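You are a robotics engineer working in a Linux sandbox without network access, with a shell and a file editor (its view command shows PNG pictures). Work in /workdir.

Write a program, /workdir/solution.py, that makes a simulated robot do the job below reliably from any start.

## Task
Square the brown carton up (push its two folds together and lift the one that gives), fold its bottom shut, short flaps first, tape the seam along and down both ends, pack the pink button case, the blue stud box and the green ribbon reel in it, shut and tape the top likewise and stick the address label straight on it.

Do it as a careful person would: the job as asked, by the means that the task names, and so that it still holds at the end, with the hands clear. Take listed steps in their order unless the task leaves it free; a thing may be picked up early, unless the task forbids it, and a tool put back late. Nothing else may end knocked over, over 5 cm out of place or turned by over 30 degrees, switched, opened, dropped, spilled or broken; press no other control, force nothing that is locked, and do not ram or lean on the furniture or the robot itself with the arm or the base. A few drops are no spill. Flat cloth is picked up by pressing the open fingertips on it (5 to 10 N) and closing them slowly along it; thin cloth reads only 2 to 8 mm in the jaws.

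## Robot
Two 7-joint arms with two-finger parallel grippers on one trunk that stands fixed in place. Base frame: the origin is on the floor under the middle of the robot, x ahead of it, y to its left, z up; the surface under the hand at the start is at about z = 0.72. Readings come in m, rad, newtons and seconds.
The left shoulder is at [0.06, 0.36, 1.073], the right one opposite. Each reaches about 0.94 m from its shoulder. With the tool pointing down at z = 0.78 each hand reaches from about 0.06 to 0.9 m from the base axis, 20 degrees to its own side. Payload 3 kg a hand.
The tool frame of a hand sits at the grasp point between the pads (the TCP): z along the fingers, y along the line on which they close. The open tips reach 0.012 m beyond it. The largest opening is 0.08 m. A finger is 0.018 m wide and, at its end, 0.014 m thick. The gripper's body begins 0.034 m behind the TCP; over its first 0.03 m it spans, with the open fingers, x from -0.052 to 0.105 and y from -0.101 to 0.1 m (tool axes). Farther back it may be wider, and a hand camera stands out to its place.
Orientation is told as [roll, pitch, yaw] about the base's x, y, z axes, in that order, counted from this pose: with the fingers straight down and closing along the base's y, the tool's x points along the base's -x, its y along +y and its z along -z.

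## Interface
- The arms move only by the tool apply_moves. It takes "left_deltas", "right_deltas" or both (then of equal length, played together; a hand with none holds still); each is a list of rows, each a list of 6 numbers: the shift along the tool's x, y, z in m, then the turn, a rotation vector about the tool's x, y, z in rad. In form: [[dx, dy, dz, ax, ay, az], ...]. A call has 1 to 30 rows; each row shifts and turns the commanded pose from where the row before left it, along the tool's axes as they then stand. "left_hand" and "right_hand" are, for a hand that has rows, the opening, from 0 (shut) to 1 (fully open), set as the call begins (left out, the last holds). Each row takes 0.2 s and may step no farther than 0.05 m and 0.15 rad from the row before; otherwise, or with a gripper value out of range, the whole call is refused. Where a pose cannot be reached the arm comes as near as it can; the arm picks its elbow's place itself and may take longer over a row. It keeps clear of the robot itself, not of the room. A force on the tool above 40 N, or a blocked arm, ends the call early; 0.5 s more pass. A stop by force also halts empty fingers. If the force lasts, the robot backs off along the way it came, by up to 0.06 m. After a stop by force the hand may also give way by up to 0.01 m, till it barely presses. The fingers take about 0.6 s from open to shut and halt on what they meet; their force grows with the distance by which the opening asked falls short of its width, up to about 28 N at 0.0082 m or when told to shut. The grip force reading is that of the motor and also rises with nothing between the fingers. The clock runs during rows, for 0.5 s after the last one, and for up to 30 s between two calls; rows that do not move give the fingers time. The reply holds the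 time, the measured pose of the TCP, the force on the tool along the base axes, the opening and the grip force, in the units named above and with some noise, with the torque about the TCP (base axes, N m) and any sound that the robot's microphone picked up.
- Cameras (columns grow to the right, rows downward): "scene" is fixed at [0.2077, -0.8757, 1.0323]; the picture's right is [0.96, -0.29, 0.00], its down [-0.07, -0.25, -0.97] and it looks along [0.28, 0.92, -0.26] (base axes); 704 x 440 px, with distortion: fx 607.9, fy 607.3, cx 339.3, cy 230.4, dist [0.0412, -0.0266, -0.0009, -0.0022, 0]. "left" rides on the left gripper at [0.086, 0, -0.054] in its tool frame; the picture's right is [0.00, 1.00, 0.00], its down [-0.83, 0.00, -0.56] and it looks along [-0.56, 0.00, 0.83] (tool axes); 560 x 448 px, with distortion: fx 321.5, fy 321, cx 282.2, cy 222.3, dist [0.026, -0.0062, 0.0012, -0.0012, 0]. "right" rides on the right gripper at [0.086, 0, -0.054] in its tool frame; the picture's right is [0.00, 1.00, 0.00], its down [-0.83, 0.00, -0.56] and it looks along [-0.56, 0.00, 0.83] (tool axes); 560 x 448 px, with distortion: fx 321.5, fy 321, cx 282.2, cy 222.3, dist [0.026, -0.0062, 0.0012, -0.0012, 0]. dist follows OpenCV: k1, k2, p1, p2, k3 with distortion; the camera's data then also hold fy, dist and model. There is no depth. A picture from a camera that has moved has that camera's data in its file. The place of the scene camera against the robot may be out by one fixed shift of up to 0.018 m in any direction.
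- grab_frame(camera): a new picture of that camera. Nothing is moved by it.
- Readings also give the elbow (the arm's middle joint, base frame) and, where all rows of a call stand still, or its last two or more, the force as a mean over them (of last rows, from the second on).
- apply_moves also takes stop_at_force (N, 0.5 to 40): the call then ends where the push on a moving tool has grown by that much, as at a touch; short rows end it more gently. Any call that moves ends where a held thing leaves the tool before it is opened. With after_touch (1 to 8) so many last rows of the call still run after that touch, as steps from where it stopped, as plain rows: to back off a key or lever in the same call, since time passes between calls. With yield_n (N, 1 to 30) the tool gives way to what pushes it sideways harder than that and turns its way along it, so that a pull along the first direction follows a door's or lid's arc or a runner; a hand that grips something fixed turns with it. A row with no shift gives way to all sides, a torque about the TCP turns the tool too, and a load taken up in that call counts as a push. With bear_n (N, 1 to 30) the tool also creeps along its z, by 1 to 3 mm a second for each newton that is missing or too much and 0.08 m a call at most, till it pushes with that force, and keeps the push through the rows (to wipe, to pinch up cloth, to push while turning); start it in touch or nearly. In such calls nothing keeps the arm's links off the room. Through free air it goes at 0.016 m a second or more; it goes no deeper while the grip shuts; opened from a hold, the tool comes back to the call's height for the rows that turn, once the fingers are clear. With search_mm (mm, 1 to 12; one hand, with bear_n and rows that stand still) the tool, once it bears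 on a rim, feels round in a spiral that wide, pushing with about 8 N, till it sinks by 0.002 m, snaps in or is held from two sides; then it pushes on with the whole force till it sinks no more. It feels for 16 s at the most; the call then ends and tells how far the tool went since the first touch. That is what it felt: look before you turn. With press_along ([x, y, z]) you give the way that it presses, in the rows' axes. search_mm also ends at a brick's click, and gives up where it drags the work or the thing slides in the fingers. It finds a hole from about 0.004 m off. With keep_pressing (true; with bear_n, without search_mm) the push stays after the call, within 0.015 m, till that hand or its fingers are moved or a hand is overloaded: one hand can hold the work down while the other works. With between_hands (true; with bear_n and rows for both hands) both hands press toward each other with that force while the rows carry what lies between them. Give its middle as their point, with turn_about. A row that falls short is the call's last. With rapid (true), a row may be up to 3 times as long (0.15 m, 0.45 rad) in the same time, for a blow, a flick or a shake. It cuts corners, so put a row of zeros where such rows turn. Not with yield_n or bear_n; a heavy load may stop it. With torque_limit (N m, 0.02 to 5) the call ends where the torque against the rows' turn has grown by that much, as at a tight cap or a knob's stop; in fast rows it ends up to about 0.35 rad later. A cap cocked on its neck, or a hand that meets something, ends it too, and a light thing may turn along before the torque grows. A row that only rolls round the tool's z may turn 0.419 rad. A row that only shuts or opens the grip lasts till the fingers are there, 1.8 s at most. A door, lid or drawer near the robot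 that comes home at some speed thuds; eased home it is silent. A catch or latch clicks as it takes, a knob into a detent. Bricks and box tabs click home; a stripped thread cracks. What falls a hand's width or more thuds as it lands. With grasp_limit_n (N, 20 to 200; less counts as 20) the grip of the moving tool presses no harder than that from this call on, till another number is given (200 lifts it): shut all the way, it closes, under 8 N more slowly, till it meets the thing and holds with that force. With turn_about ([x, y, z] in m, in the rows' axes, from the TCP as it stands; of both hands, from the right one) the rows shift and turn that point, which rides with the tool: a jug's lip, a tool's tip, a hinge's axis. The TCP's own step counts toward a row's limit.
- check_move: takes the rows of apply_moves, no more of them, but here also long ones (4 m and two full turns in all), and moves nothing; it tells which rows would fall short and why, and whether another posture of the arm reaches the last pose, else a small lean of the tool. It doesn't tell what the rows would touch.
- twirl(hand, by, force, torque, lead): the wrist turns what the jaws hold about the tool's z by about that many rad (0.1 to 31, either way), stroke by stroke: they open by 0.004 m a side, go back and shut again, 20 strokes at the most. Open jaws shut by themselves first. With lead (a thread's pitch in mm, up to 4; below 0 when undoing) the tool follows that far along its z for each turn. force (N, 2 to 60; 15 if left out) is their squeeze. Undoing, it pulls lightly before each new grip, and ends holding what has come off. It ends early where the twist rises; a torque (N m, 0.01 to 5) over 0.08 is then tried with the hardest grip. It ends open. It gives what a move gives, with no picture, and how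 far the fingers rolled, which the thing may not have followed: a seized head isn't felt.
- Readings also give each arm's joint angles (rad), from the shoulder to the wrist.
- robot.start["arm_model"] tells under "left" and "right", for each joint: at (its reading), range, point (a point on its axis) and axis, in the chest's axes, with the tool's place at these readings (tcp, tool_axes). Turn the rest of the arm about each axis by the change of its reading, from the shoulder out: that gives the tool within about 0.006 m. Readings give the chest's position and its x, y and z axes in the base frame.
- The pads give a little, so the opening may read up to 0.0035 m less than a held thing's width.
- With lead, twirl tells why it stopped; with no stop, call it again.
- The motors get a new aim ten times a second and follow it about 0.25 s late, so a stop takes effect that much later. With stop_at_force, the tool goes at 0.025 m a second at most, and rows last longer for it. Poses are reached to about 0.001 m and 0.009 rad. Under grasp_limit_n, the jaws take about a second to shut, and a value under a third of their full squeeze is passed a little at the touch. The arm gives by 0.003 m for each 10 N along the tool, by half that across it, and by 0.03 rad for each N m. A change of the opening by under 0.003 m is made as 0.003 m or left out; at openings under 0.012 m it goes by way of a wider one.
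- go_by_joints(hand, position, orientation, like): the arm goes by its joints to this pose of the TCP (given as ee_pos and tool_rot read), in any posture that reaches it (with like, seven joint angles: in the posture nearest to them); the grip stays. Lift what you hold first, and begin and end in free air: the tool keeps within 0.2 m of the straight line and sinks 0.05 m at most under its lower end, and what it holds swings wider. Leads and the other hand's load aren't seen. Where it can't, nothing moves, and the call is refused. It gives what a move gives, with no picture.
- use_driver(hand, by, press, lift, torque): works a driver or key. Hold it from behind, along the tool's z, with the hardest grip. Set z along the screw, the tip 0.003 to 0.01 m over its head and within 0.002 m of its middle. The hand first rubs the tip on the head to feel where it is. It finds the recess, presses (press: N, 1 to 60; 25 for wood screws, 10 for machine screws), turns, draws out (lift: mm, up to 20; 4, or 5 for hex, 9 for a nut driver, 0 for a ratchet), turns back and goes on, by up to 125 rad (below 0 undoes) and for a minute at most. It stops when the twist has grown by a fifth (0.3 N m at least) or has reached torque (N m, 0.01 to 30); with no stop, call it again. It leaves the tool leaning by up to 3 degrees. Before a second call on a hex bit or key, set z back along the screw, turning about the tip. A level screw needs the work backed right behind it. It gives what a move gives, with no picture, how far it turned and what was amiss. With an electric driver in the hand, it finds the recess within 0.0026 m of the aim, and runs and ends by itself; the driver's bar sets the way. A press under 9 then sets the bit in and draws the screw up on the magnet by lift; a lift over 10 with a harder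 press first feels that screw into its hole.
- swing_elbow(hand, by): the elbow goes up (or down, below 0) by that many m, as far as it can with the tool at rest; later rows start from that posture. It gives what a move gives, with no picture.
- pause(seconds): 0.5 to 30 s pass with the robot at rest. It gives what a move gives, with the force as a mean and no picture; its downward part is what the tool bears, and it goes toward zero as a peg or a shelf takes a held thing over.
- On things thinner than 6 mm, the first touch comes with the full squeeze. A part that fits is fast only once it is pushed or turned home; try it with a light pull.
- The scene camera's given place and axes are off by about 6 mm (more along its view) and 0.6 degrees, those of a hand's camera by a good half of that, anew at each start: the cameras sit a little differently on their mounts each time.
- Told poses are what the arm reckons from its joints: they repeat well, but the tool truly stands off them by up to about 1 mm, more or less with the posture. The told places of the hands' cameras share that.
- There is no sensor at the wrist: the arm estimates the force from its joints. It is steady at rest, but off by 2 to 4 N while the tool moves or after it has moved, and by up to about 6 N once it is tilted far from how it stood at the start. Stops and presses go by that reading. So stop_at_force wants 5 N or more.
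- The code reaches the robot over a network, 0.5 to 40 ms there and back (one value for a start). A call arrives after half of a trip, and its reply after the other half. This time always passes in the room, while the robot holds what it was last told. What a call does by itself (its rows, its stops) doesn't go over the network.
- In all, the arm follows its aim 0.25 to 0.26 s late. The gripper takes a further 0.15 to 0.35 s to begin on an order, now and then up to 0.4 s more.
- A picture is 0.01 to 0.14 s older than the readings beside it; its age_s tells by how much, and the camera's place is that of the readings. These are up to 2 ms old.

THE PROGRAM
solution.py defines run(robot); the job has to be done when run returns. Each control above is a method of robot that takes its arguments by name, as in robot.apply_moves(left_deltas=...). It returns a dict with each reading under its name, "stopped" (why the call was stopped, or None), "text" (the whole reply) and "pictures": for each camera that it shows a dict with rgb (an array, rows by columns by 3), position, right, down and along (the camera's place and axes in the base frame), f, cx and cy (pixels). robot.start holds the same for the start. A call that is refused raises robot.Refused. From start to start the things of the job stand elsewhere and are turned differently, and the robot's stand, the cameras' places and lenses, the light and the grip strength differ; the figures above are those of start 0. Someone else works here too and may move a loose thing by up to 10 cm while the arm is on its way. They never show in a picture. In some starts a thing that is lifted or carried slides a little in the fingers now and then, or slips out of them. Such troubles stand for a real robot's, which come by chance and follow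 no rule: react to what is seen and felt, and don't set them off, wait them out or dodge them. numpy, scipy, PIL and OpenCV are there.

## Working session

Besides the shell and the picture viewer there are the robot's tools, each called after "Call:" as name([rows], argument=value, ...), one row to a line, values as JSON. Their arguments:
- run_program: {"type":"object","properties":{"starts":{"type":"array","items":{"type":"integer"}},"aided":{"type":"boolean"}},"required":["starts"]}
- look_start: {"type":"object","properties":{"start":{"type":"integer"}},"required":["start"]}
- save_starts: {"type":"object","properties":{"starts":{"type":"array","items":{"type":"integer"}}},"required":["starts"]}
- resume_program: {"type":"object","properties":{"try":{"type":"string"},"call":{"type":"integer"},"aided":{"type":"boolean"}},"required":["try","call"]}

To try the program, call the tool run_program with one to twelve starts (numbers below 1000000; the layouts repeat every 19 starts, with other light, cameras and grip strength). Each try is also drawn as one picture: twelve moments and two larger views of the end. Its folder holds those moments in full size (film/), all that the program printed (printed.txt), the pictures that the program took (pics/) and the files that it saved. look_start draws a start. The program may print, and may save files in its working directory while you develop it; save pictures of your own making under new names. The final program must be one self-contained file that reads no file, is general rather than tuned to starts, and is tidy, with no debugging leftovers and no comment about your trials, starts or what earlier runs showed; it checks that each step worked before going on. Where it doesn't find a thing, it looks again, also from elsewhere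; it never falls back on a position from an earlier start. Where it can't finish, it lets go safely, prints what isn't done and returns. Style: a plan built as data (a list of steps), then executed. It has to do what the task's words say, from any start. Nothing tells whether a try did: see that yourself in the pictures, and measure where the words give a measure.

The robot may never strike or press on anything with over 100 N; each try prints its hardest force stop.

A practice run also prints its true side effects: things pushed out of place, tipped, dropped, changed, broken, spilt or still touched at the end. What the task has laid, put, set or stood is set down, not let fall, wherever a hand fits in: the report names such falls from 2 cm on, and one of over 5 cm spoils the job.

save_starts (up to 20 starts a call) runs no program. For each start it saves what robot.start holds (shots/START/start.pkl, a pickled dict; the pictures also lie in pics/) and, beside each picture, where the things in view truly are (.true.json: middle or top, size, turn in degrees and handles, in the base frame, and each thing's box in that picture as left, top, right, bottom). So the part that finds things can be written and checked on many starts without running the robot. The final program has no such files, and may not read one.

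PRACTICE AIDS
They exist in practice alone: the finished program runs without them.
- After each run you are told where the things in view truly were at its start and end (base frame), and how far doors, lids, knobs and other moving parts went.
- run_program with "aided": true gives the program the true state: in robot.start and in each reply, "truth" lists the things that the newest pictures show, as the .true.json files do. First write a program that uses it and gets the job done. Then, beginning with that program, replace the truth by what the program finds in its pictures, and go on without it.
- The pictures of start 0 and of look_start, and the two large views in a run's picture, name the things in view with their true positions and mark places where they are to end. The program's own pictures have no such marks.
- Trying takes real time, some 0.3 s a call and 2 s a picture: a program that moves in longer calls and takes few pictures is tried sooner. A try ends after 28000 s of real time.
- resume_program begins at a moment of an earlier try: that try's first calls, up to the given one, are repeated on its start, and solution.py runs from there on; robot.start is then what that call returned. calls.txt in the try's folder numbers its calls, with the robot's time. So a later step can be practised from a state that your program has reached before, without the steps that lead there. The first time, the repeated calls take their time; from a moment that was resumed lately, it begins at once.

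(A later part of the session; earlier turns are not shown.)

View /tmp/m.png

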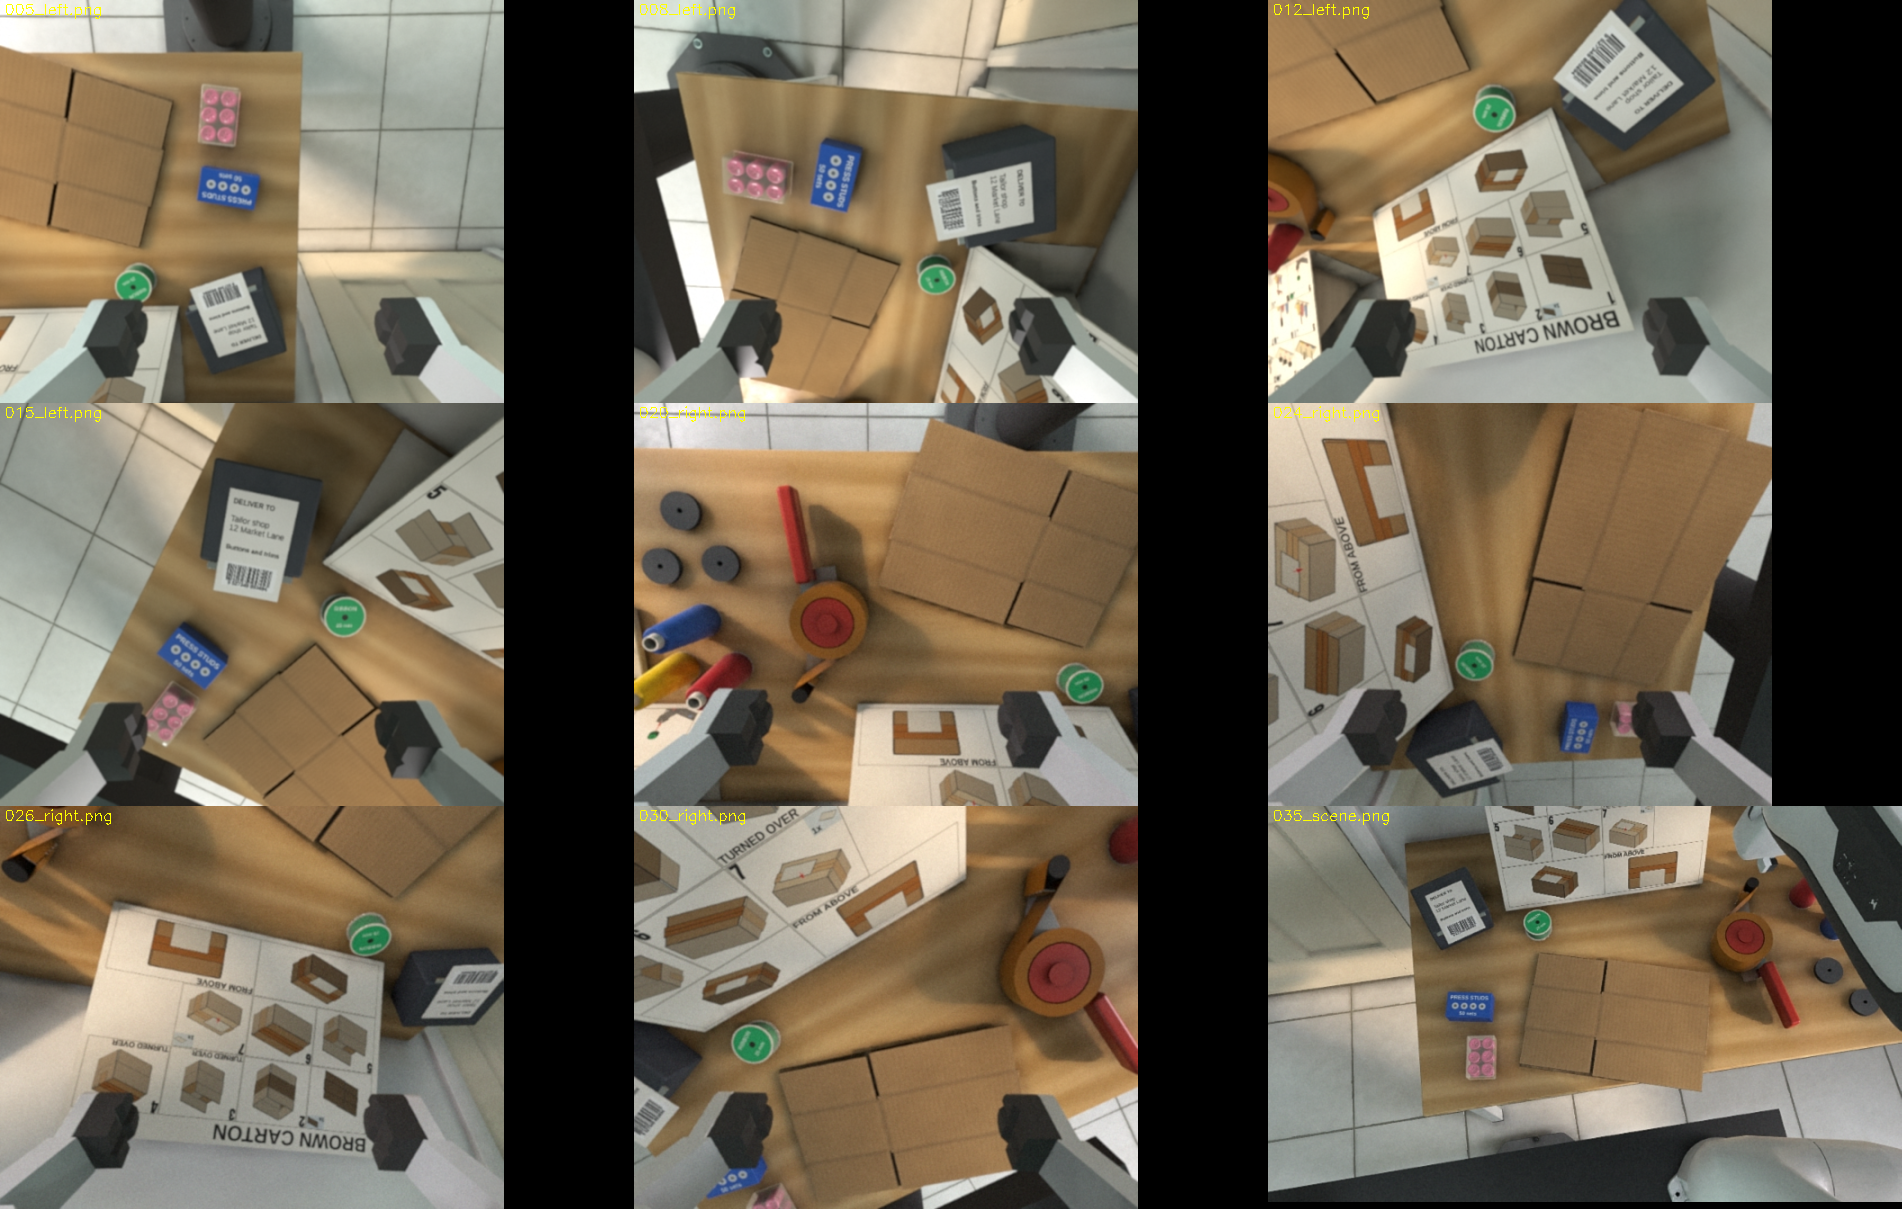

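```bash
cd /workdir; ls; ls src; wc -l src/*.py; ls runs | tail -20
```

```text
__pycache__
dev
pics
runs
shots
solution.py
src
start0
a_math.py
b_arm.py
c_rig.py
d_see.py
e_things.py
f_motions.py
g_layout.py
k_job.py
lg.sh
mk.sh
off.py
old
truth19.pkl
x_aided.py
y_log.py
  102 src/a_math.py
  161 src/b_arm.py
  320 src/c_rig.py
   12 src/d_see.py
   89 src/e_things.py
  316 src/f_motions.py
  145 src/g_layout.py
  270 src/k_job.py
   71 src/off.py
   79 src/x_aided.py
   89 src/y_log.py
 1654 total
071_start17
071_start18
072_start8
073_start8
074_start8
075_start8
076_start8
077_start8
078_start8
079_start8
080_start8
081_start8
082_start1
082_start11
082_start16
082_start8
083_start1
083_start12
083_start16
083_start4
```

```bash
cd /workdir/src; cat a_math.py b_arm.py
```

```text
import copy
import itertools
import math
from collections import namedtuple

import cv2
import numpy as np
from scipy.optimize import least_squares
from scipy.spatial.transform import Rotation

# ---------------------------------------------------------------- poses (4 x 4, metres and degrees)

X, Y, Z = np.eye(3)
HANDS = ("left", "right")
SIDE = {"left": 1, "right": -1}
OTHER = {"left": "right", "right": "left"}


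def vec(*values):
    return np.array(values, float)


def sin(degrees):
    return math.sin(math.radians(degrees))


def cos(degrees):
    return math.cos(math.radians(degrees))


def pose(position, axes):
    result = np.eye(4)
    result[:3, :3], result[:3, 3] = axes, position
    return result


def shift(x=0.0, y=0.0, z=0.0):
    return pose((x, y, z), np.eye(3))


def turn(axis, degrees):
    return pose(0, Rotation.from_rotvec(axis * math.radians(degrees)).as_matrix())


def place(x, y, z, yaw):
    return shift(x, y, z) @ turn(Z, yaw)


def yaw_of(frame):
    return math.degrees(math.atan2(frame[1, 0], frame[0, 0]))


def carry(frame, points):
    return np.asarray(points, float) @ frame[:3, :3].T + frame[:3, 3]


def difference(start, end):
    """Shift and rotation vector that lead from one pose to another, in the first one's axes."""
    step = np.linalg.inv(start) @ end
    return np.r_[step[:3, 3], Rotation.from_matrix(step[:3, :3]).as_rotvec()]


def blend(start, end, part):
    delta = difference(start, end) * part
    return start @ pose(delta[:3], Rotation.from_rotvec(delta[3:]).as_matrix())


def subdivide(starts, paths, step, angle):
    """Cuts the paths of one or both hands into equally many small steps."""
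    result = {hand: [] for hand in paths}
    last = dict(starts)
    for index in range(max(len(path) for path in paths.values())):
        goals = {hand: path[min(index, len(path) - 1)] for hand, path in paths.items()}
        deltas = {hand: difference(last[hand], goals[hand]) for hand in paths}
        count = max(max(np.linalg.norm(d[:3]) / step, np.linalg.norm(d[3:]) / angle) for d in deltas.values())
        count = max(1, math.ceil(count - 1e-6))
        for hand, delta in deltas.items():
            for part in np.arange(1, count + 1) / count:
                result[hand].append(last[hand] @ pose(delta[:3] * part, Rotation.from_rotvec(delta[3:] * part).as_matrix()))
        last = goals
    return result


DOWN = turn(Y, 180)
TIP = 0.012
FINGER_HALF_WIDTH = 0.009
FINGER_THICKNESS = 0.015
FULL_GAP = 0.08


def fingertip(x=0.0, y=0.0):
    """Leads from a point of the fingertips' end plane to the TCP."""
    return shift(-x, -y, -TIP)


def pointing(frame, spin=0, x=0.0, y=0.0):
    """Tool pose that points down a frame's z and has a point of the fingertips at its origin."""
    return frame @ turn(Z, spin) @ DOWN @ fingertip(x, y)


def raised(frame, height):
    return shift(z=height) @ frame


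# ---------------------------------------------------------------- model of the arms

LINKS = [(0, 0, 0), (0, 0, -1), (0, 0.316, 1), (0.0825, 0, 1), (-0.0825, 0.384, -1), (0, 0, 1), (0.088, 0, 1)]
FLANGE_TO_TCP = 0.207
JOINT_LOW = vec(-2.862, -1.728, -2.862, 0.105, -2.862, -0.576, -3.648)
JOINT_HIGH = vec(2.862, 1.728, 2.862, 3.037, 2.862, 3.124, 2.077)
LINK_BALLS = [np.array(balls) for balls in (
    [(0, -.07, 0, .06), (0, -.02, 0, .06), (0, 0, -.12, .06), (0, 0, -.18, .062), (0, 0, -.26, .08)],
    [(0, 0, .02, .06), (0, 0, .07, .06), (0, -.07, .03, .055), (0, -.12, 0, .058), (0, -.17, 0, .058)],
    [(0, 0, -.06, .055), (0, 0, -.1, .058), (.04, .03, -.035, .055), (.0825, .06, 0, .053), (.0825, .02, 0, .053)],
    [(0, 0, .02, .053), (0, 0, .06, .053), (-.04, .035, .03, .055), (-.0825, .105, 0, .058), (-.0825, .06, 0, .055)],
    [(0, 0, -.22, .056), (0, .04, -.18, .05), (0, 0, -.17, .055), (0, .05, -.13, .052), (0, .065, -.09, .05),
     (0, .075, -.05, .05), (0, .045, 0, .05), (0, .08, 0, .052)],
    [(0, 0, 0, .05), (.045, .015, 0, .05), (.088, .05, 0, .056), (.088, -.01, 0, .05)],
    [(0, 0, .075, .046), (.035, .035, .082, .028), (.048, .048, .085, .022)])]
BASE_BALLS, UPPER_ARM_BALLS, FOREARM_BALLS, WRIST_BALLS, ARM_BALLS = 5, 15, 26, 32, 35
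HAND_BALLS = np.array(
    [(0, y, -.054, .021) for y in np.linspace(-.083, .083, 7)] + [(0, y, -.08, .03) for y in np.linspace(-.072, .072, 5)]
    + [(-.037, y, z, .017) for y in (-.004, .004) for z in (-.06, -.075)]
    + [(x, y, z, .015) for x, z in ((.083, -.07), (.101, -.058)) for y in (-.01, .01)] + [(.055, 0, -.095, .016)])
NOTHING = np.zeros((0, 4))


def joint_signs(hand):
    mirror = -SIDE[hand]
    return vec(mirror, 1, mirror, -1, mirror, -1, mirror), vec(0, 0, 0, 0, 0, math.pi, mirror * math.pi / 4)


def shoulder(hand):
    return vec(0.06, 0.36 * SIDE[hand], 1.073)


def hand_mount(hand):
    return turn(Z, 180 + 45 * SIDE[hand])[:3, :3]


def link_step(index, angles):
    length, offset, twist = LINKS[index]
    tilt = np.array([[1, 0, 0], [0, 0, -twist], [0, twist, 0]]) if twist else np.eye(3)
    spin = np.zeros((len(angles), 3, 3))
    spin[:, 0, 0] = spin[:, 1, 1] = np.cos(angles)
    spin[:, 1, 0] = np.sin(angles)
    spin[:, 0, 1], spin[:, 2, 2] = -spin[:, 1, 0], 1
    return X * length + tilt[:, 2] * offset, tilt @ spin


def link_frames(hand, joints):
    """Origins and axes of the seven links and the tool, for rows of joint angles."""
    signs, zero = joint_signs(hand)
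    angles = np.atleast_2d(joints) * signs + zero
    origin, axes, frames = shoulder(hand)[None], np.eye(3)[None], []
    for index in range(7):
        offset, rotation = link_step(index, angles[:, index])
        origin, axes = origin + axes @ offset + np.zeros((len(angles), 1)), axes @ rotation
        frames.append((origin, axes))
    return frames + [(origin + axes[:, :, 2] * FLANGE_TO_TCP, axes @ hand_mount(hand))]


def tool_pose(hand, joints):
    origin, axes = link_frames(hand, joints)[-1]
    return pose(origin[0], axes[0])


def finger_balls(gap):
    return np.array([(0, side * (gap / 2 + y), z, radius) for side in (-1, 1)
                     for y, z, radius in ((.007, .003, .009), (.014, -.02, .013))])


def placed_balls(origins, axes, balls):
    result = np.empty((len(origins), len(balls), 4), np.float32)
    result[..., :3], result[..., 3] = origins[:, None] + balls[:, :3] @ axes.swapaxes(1, 2), balls[:, 3]
    return result


def arm_balls(hand, joints, extra=NOTHING):
    """Balls that enclose the arm, the hand and whatever extra rides with the tool."""
    groups = LINK_BALLS + [np.vstack([HAND_BALLS, extra])]
    return np.concatenate([placed_balls(*frame, balls) for frame, balls in zip(link_frames(hand, joints), groups)], 1)


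def ball_gap(first, second):
    a, b = first[..., :3], second[..., :3]
    squares = (a * a).sum(-1)[..., None] + (b * b).sum(-1)[..., None, :] - 2 * a @ b.swapaxes(-1, -2)
    return ((np.sqrt(np.abs(squares)) - second[..., None, :, 3]).min(-1) - first[..., 3]).min(-1)


def own_gap(balls):
    """How far the wrist, the hand and its load stay from their own arm."""
    gap = ball_gap(balls[..., ARM_BALLS:, :], balls[..., :UPPER_ARM_BALLS, :])
    gap = np.minimum(gap, ball_gap(balls[..., FOREARM_BALLS:ARM_BALLS, :], balls[..., :BASE_BALLS, :]))
    load = balls[..., ARM_BALLS + len(HAND_BALLS):, :]
    return np.minimum(gap, ball_gap(load, balls[..., :FOREARM_BALLS + 2, :])) if load.shape[-2] else gap


def joint_margin(joints):
    return np.minimum(joints - JOINT_LOW, JOINT_HIGH - joints).min(-1)


def postures(hand, target, margin=0.2, count=120):
    """All joint angles that reach a pose, sampled along the last joint."""
    signs, zero = joint_signs(hand)
    last = np.linspace(JOINT_LOW[6] + margin, JOINT_HIGH[6] - margin, count) * signs[6] + zero[6]
    offset, rotation = link_step(6, last)
    axes6 = target[:3, :3] @ hand_mount(hand).T @ rotation.transpose(0, 2, 1)
    back = shoulder(hand) - (target[:3, 3] - FLANGE_TO_TCP * target[:3, 2] - axes6 @ offset)
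    upper, fore, knee = LINKS[2][1], LINKS[4][1], LINKS[3][0]
    a, b = math.hypot(upper, knee), math.hypot(fore, knee)
    found = []
    with np.errstate(invalid="ignore"):
        elbow = np.arccos((a * a + b * b - (back ** 2).sum(1)) / (2 * a * b))
        elbow += math.atan2(upper, knee) + math.atan2(fore, knee) - 2 * math.pi
        across = np.sign(knee - knee * np.cos(elbow) - upper * np.sin(elbow))
        along = knee * np.sin(elbow) - upper * np.cos(elbow) - fore
        back6 = np.einsum("nji,nj->ni", axes6, back)
        rise = np.arcsin(along / np.hypot(back6[:, 0], back6[:, 1]))
        for bend in (rise, math.pi - rise):
            bend = (bend - np.arctan2(back6[:, 1], back6[:, 0]) + 1) % (2 * math.pi) - 1
            axes5 = axes6 @ link_step(5, bend)[1].transpose(0, 2, 1)
            back5 = np.einsum("nji,nj->ni", axes5, back)
            twist = np.arctan2(-back5[:, 1] * across, back5[:, 0] * across)
            axes3 = axes5 @ link_step(4, twist)[1].transpose(0, 2, 1) @ link_step(3, elbow)[1].transpose(0, 2, 1)
            for s in (1, -1):
                found.append(np.stack([np.arctan2(s * axes3[:, 1, 2], s * axes3[:, 0, 2]), s * np.arccos(axes3[:, 2, 2]),
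                                       np.arctan2(s * axes3[:, 2, 1], -s * axes3[:, 2, 0]), elbow, twist, bend, last], 1))
    joints = (np.vstack(found) - zero) * signs
    return joints[joint_margin(joints) > margin]


def joint_step(hand, joints, target):
    """A damped least-motion step toward a pose that spares joints at their limits; gives the joints and the former error."""
    frames = link_frames(hand, joints)
    tcp, axes = frames[-1]
    spins = np.stack([frame[1][:, :, 2] for frame in frames[:7]], 1) * joint_signs(hand)[0][:, None]
    levers = tcp[:, None] - np.stack([frame[0] for frame in frames[:7]], 1)
    columns = np.concatenate([np.cross(spins, levers), spins], -1)
    error = np.c_[target[:3, 3] - tcp, np.cross(axes.transpose(0, 2, 1), target[:3, :3].T).sum(1) / 2]
    for _ in range(2):
        change = (columns @ np.linalg.solve(columns.transpose(0, 2, 1) @ columns + 2e-5 * np.eye(6), error[..., None]))[..., 0]
        change /= np.maximum(1, np.abs(change).max(1, keepdims=True) / 0.3)
        beyond = (joints + change < JOINT_LOW + 0.03) | (joints + change > JOINT_HIGH - 0.03)
        if not beyond.any():
            break
        columns[beyond] = 0
    return joints + change, np.linalg.norm(error * (1, 1, 1, 0.2, 0.2, 0.2), axis=1)


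def follow(hand, joints, path):
    """Joint angles along a path of small steps, as the arm finds them, from each first posture that gets through."""
    ways = np.array(np.atleast_2d(joints), float)[:, None]
    for target in path:
        joints, error = joint_step(hand, ways[:, -1], target)
        for _ in range(4):
            far = error > 0.004
            if far.any():
                joints[far], error[far] = joint_step(hand, joints[far], target)
        ways = np.concatenate([ways, joints[:, None]], 1)[(error <= 0.004) & (joint_margin(joints) > 0)]
        if not len(ways):
            break
    return ways
```

```bash
cd /workdir/src; cat c_rig.py d_see.py e_things.py
```

```text
# ---------------------------------------------------------------- obstacles and motion

class Trouble(Exception):
    """A step did not go as it should."""


Box = namedtuple("Box", "frame half")
Leg = namedtuple("Leg", "poses step gap hold", defaults=(0.02, None, 0))
Motion = namedtuple("Motion", "legs work note onward", defaults=((), None, {}))
STAND = [Box(shift(-0.1, 0, 0.54), vec(0.27, 0.6, 0.2)), Box(shift(-0.167, 0, 1.2), vec(0.05, 0.05, 0.5)),
         Box(shift(-0.09, 0, 1.55), vec(0.12, 0.06, 0.12))]
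ROOMY = 0.04
TRAVEL_GAP = 0.028
ARMS_APART = 0.005
ELBOW_LEVER = 0.3
JOINT_WEIGHTS = vec(1, 1, 0.8, 0.8, 0.5, 0.4, 0.2)
REST = vec(-0.2, -0.6, 0, 2.45, 0, 1.29, -0.2)


def box_gap(balls, boxes):
    """Least distance of each set of balls from the boxes."""
    gap = np.full(balls.shape[:-2], 1.0)
    flat = balls.reshape(-1, 4)
    for frame, half in boxes if len(flat) else ():
        beyond = np.abs((flat[:, :3] - frame[:3, 3]) @ frame[:3, :3]).T - half[:, None]
        outside = np.maximum(beyond, 0)
        distance = np.sqrt((outside * outside).sum(0)) + np.minimum(beyond.max(0), 0) - flat[:, 3]
        gap = np.minimum(gap, distance.reshape(balls.shape[:-1]).min(-1))
    return gap


def paths_of(legs):
    """Each hand's poses through the legs; a hand that a pose doesn't name stays where it is."""
    poses = [each for leg in legs for each in leg.poses]
    now = {hand: next(each[hand] for each in poses if hand in each) for hand in HANDS if any(hand in each for each in poses)}
    paths = {hand: [] for hand in now}
    for each in poses:
        now.update(each)
        for hand in now:
            paths[hand].append(now[hand])
    return paths


def with_lead_in(motion, keep):
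    """Where a first pose is too near the shoulder to be taken by the joints, the motion begins farther out."""
    first = {hand: path[0] for hand, path in paths_of(motion.legs).items()}
    entry = dict(first)
    for hand, target in first.items():
        outward = (target @ shift(z=-FLANGE_TO_TCP))[:2, 3] - shoulder(hand)[:2]
        for distance in () if hand in keep else (0, 0.025, 0.05, 0.075):
            entry[hand] = shift(*outward * distance / np.linalg.norm(outward)) @ target
            if len(postures(hand, entry[hand])) >= 30:
                break
        else:
            entry[hand] = target
    return motion._replace(legs=[motion.legs[0]._replace(poses=[entry, first] + motion.legs[0].poses)] + motion.legs[1:])


def merit(first, second, between=1.0):
    return min(first[0], second[0], between, ROOMY) + first[1] + second[1]


class Rig:
    """The robot, with what is known of the room around it."""

    def __init__(self, robot):
        self.robot = robot
        self.reading = dict(robot.start)
        self.aim = {hand: self.measured(hand) for hand in HANDS}
        self.load = {hand: NOTHING for hand in HANDS}
        self.obstacles = {"stand": STAND}
        self.sounds = []
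        self.random = np.random.default_rng(0)

    def call(self, control, **arguments):
        try:
            reply = getattr(self.robot, control)(**arguments)
        except self.robot.Refused as refusal:
            raise Trouble(f"the robot refused {control}: {refusal}") from refusal
        self.reading.update(reply)
        self.sounds += [sound.strip() for sound in str(reply.get("heard", "")).split(",") if sound]
        return reply

    def measured(self, hand):
        axes = Rotation.from_euler("xyz", self.reading[hand + "_tool_rot"]).as_matrix()
        return pose(self.reading[hand + "_ee_pos"], axes) @ DOWN

    def joints(self, hand):
        return vec(*self.reading[hand + "_joint angles"])

    def force(self, hand):
        return vec(*self.reading[hand + "_wrist_force"])

    def gap(self, hand):
        return self.reading[hand + "_finger_gap"]

    def wait(self, seconds):
        self.call("pause", seconds=seconds)

    def move(self, paths, gap=None, step=0.035, angle=0.12, settle=0, **options):
        """Plays tool paths, {hand: [pose, ...]}; returns whether stop_at_force ended them."""
        steps = subdivide(self.aim, paths, step, angle)
        steps = {hand: poses + poses[-1:] * settle for hand, poses in steps.items()}
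        for first in range(0, max(map(len, steps.values())), 30):
            for hand, poses in steps.items():
                part = [self.aim[hand]] + poses[first:first + 30]
                options[hand + "_deltas"] = [difference(a, b).tolist() for a, b in zip(part, part[1:])]
                if gap is not None:
                    options[hand + "_hand"] = gap / FULL_GAP
            reply = self.call("apply_moves", **options)
            if reply["stopped"] or "out of reach" in reply["text"]:
                self.aim = {hand: self.measured(hand) for hand in HANDS}
                if reply["stopped"] and "stop_at_force" in options:
                    return True
                raise Trouble(reply["stopped"] or "a pose was out of reach")
            self.aim.update({hand: poses[first:first + 30][-1] for hand, poses in steps.items()})
        return False

    def set_gap(self, hands, gap, **options):
        self.move({hand: [self.aim[hand]] for hand in hands}, gap=gap, settle=4, **options)

    def boxes(self, without=()):
        return [box for name, boxes in self.obstacles.items() if name not in without for box in boxes]

    def balls(self, hand, joints=None, gap=None):
        fingers = finger_balls(self.gap(hand) if gap is None else gap)
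        return arm_balls(hand, self.joints(hand) if joints is None else joints, np.vstack([fingers, self.load[hand]]))

    def tool_gap(self, balls, work=()):
        """Distance of a hand's balls from the room. At work, the hand may touch the work and its fingers the table."""
        body = len(HAND_BALLS)
        return np.minimum(box_gap(balls[..., :body, :], self.boxes(work)),
                          box_gap(balls[..., body:, :], self.boxes((*work, "table") if work else ())))

    def widest(self, hand, motion):
        gaps = [leg.gap for leg in motion.legs if leg.gap is not None and hand in leg.poses[-1]]
        return max(gaps, default=self.gap(hand))

    def hand_balls(self, motion):
        """The balls of each hand alone along a motion."""
        for hand, path in paths_of(motion.legs).items():
            poses = np.array(subdivide({hand: path[0]}, {hand: path + motion.onward.get(hand, [])}, 0.02, 0.15)[hand])
            balls = np.vstack([HAND_BALLS, finger_balls(self.widest(hand, motion)), self.load[hand]])
            yield placed_balls(poses[:, :3, 3], poses[:, :3, :3], balls)

    def hand_gap(self, motion):
        """Distance of the hands alone from the room: a quick test before the arms are planned."""
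        return min(self.tool_gap(balls, motion.work).min() for balls in self.hand_balls(motion))

    def sweeps(self, hand, first, steps, gap, work):
        """Follows a path from each first posture; gives (clearance, ease, posture, balls on the way), the best first."""
        found = []
        for joints in follow(hand, first, steps):
            balls = self.balls(hand, joints, gap)
            if not found:
                hand_room = min(self.tool_gap(balls[:, ARM_BALLS:], work).min(),
                                box_gap(balls[:, WRIST_BALLS:ARM_BALLS], self.boxes(work)).min())
            room = min(hand_room, box_gap(balls[:, BASE_BALLS:WRIST_BALLS], self.boxes()).min(), own_gap(balls).min())
            room = min(room, ELBOW_LEVER * (JOINT_HIGH[3] - joints[:, 3].max()) - 0.004)
            margin, swing = joint_margin(joints).min(), np.abs(np.diff(joints, axis=0)).max()
            ease = (0.03 * min(margin, 0.4) + 0.1 * min(margin, 0.1) - 0.02 * max(swing - 0.4, 0)
                    - 0.001 * np.abs(joints[0] - self.joints(hand)).sum())
            found.append((room, ease, joints[0], balls))
        return sorted(found, key=lambda sweep: -min(sweep[0], ROOMY) - sweep[1])

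    def rate(self, motion, keep=()):
        """The clearance that a motion leaves, and the best postures to begin it in; a hand without a part goes to rest.

        The hands in keep stay in the postures that they have.
        """
        paths = paths_of(motion.legs)
        starts = {hand: self.aim[hand] if hand in keep else path[0] for hand, path in paths.items()}
        steps = subdivide(starts, paths, 0.03, 0.14)
        sweeps = []
        for hand, path in paths.items():
            first = self.joints(hand)[None] if hand in keep else postures(hand, starts[hand])
            onward = subdivide({hand: path[-1]}, {hand: motion.onward.get(hand, path[-1:])}, 0.03, 0.14)[hand]
            first = first[::max(1, len(first) // 16)]
            sweeps.append(self.sweeps(hand, first, steps[hand] + onward, self.widest(hand, motion), motion.work) if len(first) else [])
            if not sweeps[-1]:
                return -1.0, None
        together = len(steps[hand]) + 1
        hands = (*paths, OTHER[hand])[:2]
        if len(paths) == 1:
            sweeps.append([(1.0, 0.0, REST, self.balls(OTHER[hand], None if OTHER[hand] in keep else REST))])
        best = (-9, None, None)
        for a, b in sorted(itertools.product(*sweeps), key=lambda pair: -merit(*pair)):
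            if merit(a, b) <= best[0]:
                break
            between = ball_gap(a[3][:together, BASE_BALLS:], b[3][:together, BASE_BALLS:]).min() - ARMS_APART
            if merit(a, b, between) > best[0]:
                goals = {hand: sweep[2] for hand, sweep in zip(hands, (a, b)) if hand not in keep}
                best = (merit(a, b, between), min(a[0], b[0], between), goals)
        return best[1:]

    def choose(self, motions, keep=(), enough=ROOMY / 2, tries=10):
        """The first motion that leaves enough room, else the roomiest: (clearance, postures, motion)."""
        motions = list(motions)
        quick = [min(self.hand_gap(motion), enough) for motion in motions]
        best = (-1.0, None, None)
        for index in np.argsort(-np.round(quick, 3), kind="stable")[:tries]:
            if best[0] >= quick[index] - 0.002:
                break
            motion = with_lead_in(motions[index], keep)
            room, goals = self.rate(motion, keep)
            if room > best[0]:
                best = (room, goals, motion)
        return best

    def clearance(self, hand, joints, others):
        balls = self.balls(hand, joints)
        return np.minimum.reduce([box_gap(balls[:, BASE_BALLS:], self.boxes()), own_gap(balls), ball_gap(balls, others)])

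    def route(self, hand, goal, standing):
        """Joint angles to pass on a clear way to one arm's goal, or None: two random trees are grown till they meet."""
        start, others = standing[hand], self.balls(OTHER[hand], standing[OTHER[hand]])[0]
        ends = np.array([start, goal])
        end_room = self.clearance(hand, ends, others)
        if ball_gap(self.balls(hand, goal), others)[0] < TRAVEL_GAP:
            return None

        def advance(first, last):
            """The farthest clear point on a straight leg; near a tight end the way may be as tight as that end."""
            leg = np.linspace(first, last, int(np.abs(last - first).max() / 0.04) + 2)
            away = np.abs(leg[:, None] - ends).max(-1)
            needed = np.minimum(TRAVEL_GAP, (end_room - 0.002 + 0.04 * away).min(1))
            blocked = np.flatnonzero(self.clearance(hand, leg, others) < needed)
            return leg[max(blocked[0] - 2, 0)] if len(blocked) else last

        def reaches(first, last):
            return advance(first, last) is last

        def grow(tree, target):
            branch = min(tree, key=lambda nodes: np.linalg.norm((nodes[-1] - target) * JOINT_WEIGHTS))
            tree.append(branch + [advance(branch[-1], target)])
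            return tree[-1]

        if reaches(start, goal):
            return [goal]
        trees = [[start]], [[goal]]
        for attempt in range(400):
            around = (start, goal, REST, (start + goal) / 2)[self.random.integers(4)]
            sample = around + self.random.normal(size=7) * self.random.uniform(0.15, 0.8)
            own = grow(trees[attempt % 2], np.clip(sample, JOINT_LOW + 0.25, JOINT_HIGH - 0.25))
            other = grow(trees[1 - attempt % 2], own[-1])
            if other[-1] is own[-1]:
                way = own + other[-2::-1] if attempt % 2 == 0 else other + own[-2::-1]
                short = [0]
                while short[-1] < len(way) - 1:
                    short.append(next((k for k in range(len(way) - 1, short[-1] + 1, -1) if reaches(way[short[-1]], way[k])),
                                      short[-1] + 1))
                return [way[k] for k in short[1:]]
        return None

    def travel(self, hand, route):
        """Goes by the joints, in legs short enough to stay on the checked way; by rows where a leg is refused."""
        for end in route:
            legs = np.linspace(self.joints(hand), end, math.ceil(np.abs(end - self.joints(hand)).max()) + 1)[1:]
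            for joints in np.clip(legs, JOINT_LOW + 0.2, JOINT_HIGH - 0.2):
                target = tool_pose(hand, joints)
                try:
                    reply = self.call("go_by_joints", hand=hand, position=target[:3, 3].tolist(), like=joints.tolist(),
                                      orientation=Rotation.from_matrix((target @ DOWN)[:3, :3]).as_euler("xyz").tolist())
                except Trouble:
                    self.move({hand: [tool_pose(hand, between) for between in np.linspace(self.joints(hand), joints, 10)[1:]]})
                    continue
                if reply["stopped"]:
                    self.aim = {each: self.measured(each) for each in HANDS}
                    raise Trouble(reply["stopped"])
                self.aim[hand] = target

    def take_postures(self, goals):
        """Brings the arms to joint goals one after the other, in an order for which there is a way."""
        goals = {hand: goal for hand, goal in goals.items() if goal is not REST or np.abs(self.joints(hand) - REST).max() > 0.2}
        if not goals:
            return
        orders = [list(goals.items()), list(goals.items())[::-1]][:len(goals)]
        for order in orders + [[(hand, REST)] + order for order in orders for hand, _ in order[1:]]:
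            standing, routes = {hand: self.joints(hand) for hand in HANDS}, []
            for hand, goal in order:
                routes.append((hand, self.route(hand, goal, standing)))
                standing[hand] = goal
                if routes[-1][1] is None:
                    break
            else:
                for hand, route in routes:
                    self.travel(hand, route)
                return
        raise Trouble("the arms find no way to their places")

    def park(self, *hands):
        self.take_postures({hand: REST for hand in hands})

    def prepare(self, motions, keep=(), least=0.0, **limits):
        """Chooses among motions and brings the hands to the first poses of the chosen one."""
        room, goals, motion = self.choose(motions, keep, **limits)
        if room < least:
            raise Trouble("there is no room for the hands")
        for _ in range(3):
            self.take_postures(goals)
            goals = {hand: joints for hand, joints in goals.items() if np.abs(self.joints(hand) - joints).max() > 0.2}
            if not goals or self.rate(motion, HANDS)[0] > min(room, ROOMY / 2) - 0.005:
                return motion
        raise Trouble("the arms don't take the postures that they need")

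    def play(self, legs):
        for leg in legs:
            self.move(paths_of([leg]), gap=leg.gap, step=leg.step, angle=0.07 if leg.step < 0.015 else 0.12)
            if leg.hold:
                self.wait(leg.hold)

    def perform(self, motions, **limits):
        motion = self.prepare(motions, **limits)
        self.play(motion.legs)
        return motion

    def picture(self, camera):
        return self.call("grab_frame", camera=camera)["pictures"][camera]


# ---------------------------------------------------------------- cameras

TABLE = 0.72
CAMERA_MOUNT = shift(0.0865, 0, -0.0535) @ turn(Y, -34.1) @ turn(Z, 90)


def viewpoint(target, distance, tilt, yaw):
    """Tool pose whose camera sees the target from that far, tilted from the vertical toward the yaw's direction."""
    camera = place(*target, yaw) @ turn(Y, -tilt) @ DOWN @ turn(Z, 90) @ shift(z=-distance)
    return camera @ np.linalg.inv(CAMERA_MOUNT)


# ---------------------------------------------------------------- the things and their measures

HALF_WIDTH, HALF_LENGTH, WALL, FLAP, BOARD = 0.0735, 0.1085, 0.096, 0.07, 0.0035
LEFT_FOLD, RIGHT_FOLD, SHORT_WALL = 0.105, -0.245, 0.14
HALF_TUBE = WALL / 2 + FLAP
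UPRIGHT, BOTTOM_UP = 0.099, 0.167
Standing = namedtuple("Standing", "frame rim short long")
GOODS = {"pink button case": vec(0.04, 0.026, 0.015), "blue stud box": vec(0.0425, 0.025, 0.016),
         "green ribbon reel": vec(0.028, 0.028, 0.014)}
REEL = "green ribbon reel"
GUN_HALF_HEIGHT, HANDLE_WIDTH = 0.029, 0.0218
GUN_GRIP = shift(-0.182, 0.033) @ DOWN
GUN_BALLS = np.array([(0, 0, -0.015, 0.015), (0, 0, 0.015, 0.015), (-0.04, 0.02, 0, 0.034), (-0.106, 0.06, 0, 0.058)]
                     + [(x, 0.033, 0, 0.019) for x in np.arange(-0.18, -0.29, -0.026)])
LABEL_HALF = vec(0.057, 0.038)
FEEDER_HEIGHT = 0.075
LABEL_BALLS = np.array([(x, 0, z, 0.025) for x in (-0.02, 0.02) for z in (0.03, 0.06, 0.09)])


def block(frame, half_x, half_y, height):
    """A box that stands on a frame."""
    return Box(frame @ shift(z=height / 2), vec(half_x, half_y, height / 2))


def flat_boxes(frame):
    return [block(frame @ shift(y=(LEFT_FOLD + RIGHT_FOLD) / 2), HALF_TUBE, (LEFT_FOLD - RIGHT_FOLD) / 2, 0.012)]


def tube_boxes(frame, half=HALF_TUBE):
    return [block(frame, half, HALF_LENGTH + 0.005, 2 * HALF_WIDTH)]


def hinge(carton, side):
    """Frame of an upper flap's hinge, with x out of the wall; the long walls are at 0 and 180 degrees."""
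    long = side % 180 == 0
    return carton.frame @ turn(Z, side) @ shift(0.072 if long else 0.105, 0, carton.rim - (0 if long else 0.004))


def on_flap(angle, reach, off):
    """A point beside a flap that is folded inward by the angle: so far from the hinge, so far off its outer face."""
    return shift(off * cos(angle) - reach * sin(angle), 0, reach * cos(angle) + off * sin(angle))


def flap_angles(carton):
    return dict(zip((0, 180, 90, 270), np.r_[np.broadcast_to(carton.long, 2), np.broadcast_to(carton.short, 2)]))


def standing_boxes(carton):
    return [block(carton.frame, HALF_WIDTH, HALF_LENGTH, carton.rim)] + [
        block(hinge(carton, side) @ turn(Y, -angle), BOARD / 2, HALF_WIDTH if side % 180 else HALF_LENGTH, FLAP)
        for side, angle in flap_angles(carton).items()]


def lid(carton):
    """Frame in the middle of the shut flaps' outer face, with y along the seam."""
    return carton.frame @ shift(z=carton.rim + BOARD / 2)


def gun_boxes(frame):
    """The gun's frame sits in its roller, with x along the handle and y toward the roll."""
    roll = [Box(frame @ shift(-0.106, 0.06) @ turn(Z, angle), vec(0.05, 0.0225, GUN_HALF_HEIGHT)) for angle in (0, 45, 90, 135)]
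    return roll + [Box(frame @ shift(-0.03, 0.015), vec(0.045, 0.028, GUN_HALF_HEIGHT)),
                   Box(frame @ shift(-0.23, 0.033), vec(0.066, 0.012, 0.016))]


def feeder_boxes(label):
    """The label's frame sits in its middle, with x away from the end that juts out."""
    return [block(label @ shift(0.026, 0, -FEEDER_HEIGHT), 0.06, 0.06, FEEDER_HEIGHT), Box(label, vec(*LABEL_HALF, 0.001))]


def goods_boxes(name, frame):
    """A little smaller than the thing, since a hand may pass close by it."""
    half = GOODS[name] - (0.004, 0.004, 0)
    if name == REEL:
        return [Box(frame @ turn(Z, angle), half * (0.97, 0.4, 1)) for angle in (0, 45, 90, 135)]
    return [Box(frame, half)]


def held(balls, grip):
    """Balls of a thing as they ride with the tool that holds it."""
    return np.c_[carry(np.linalg.inv(grip), balls[:, :3]), balls[:, 3]]


def goods_balls(name):
    half = GOODS[name]
    return np.array([(x, y, 0, half[2] * 1.2) for x in np.linspace(-1, 1, 3) * (half[0] - half[2])
                     for y in vec(-1, 1) * (half[1] - half[2])])
```

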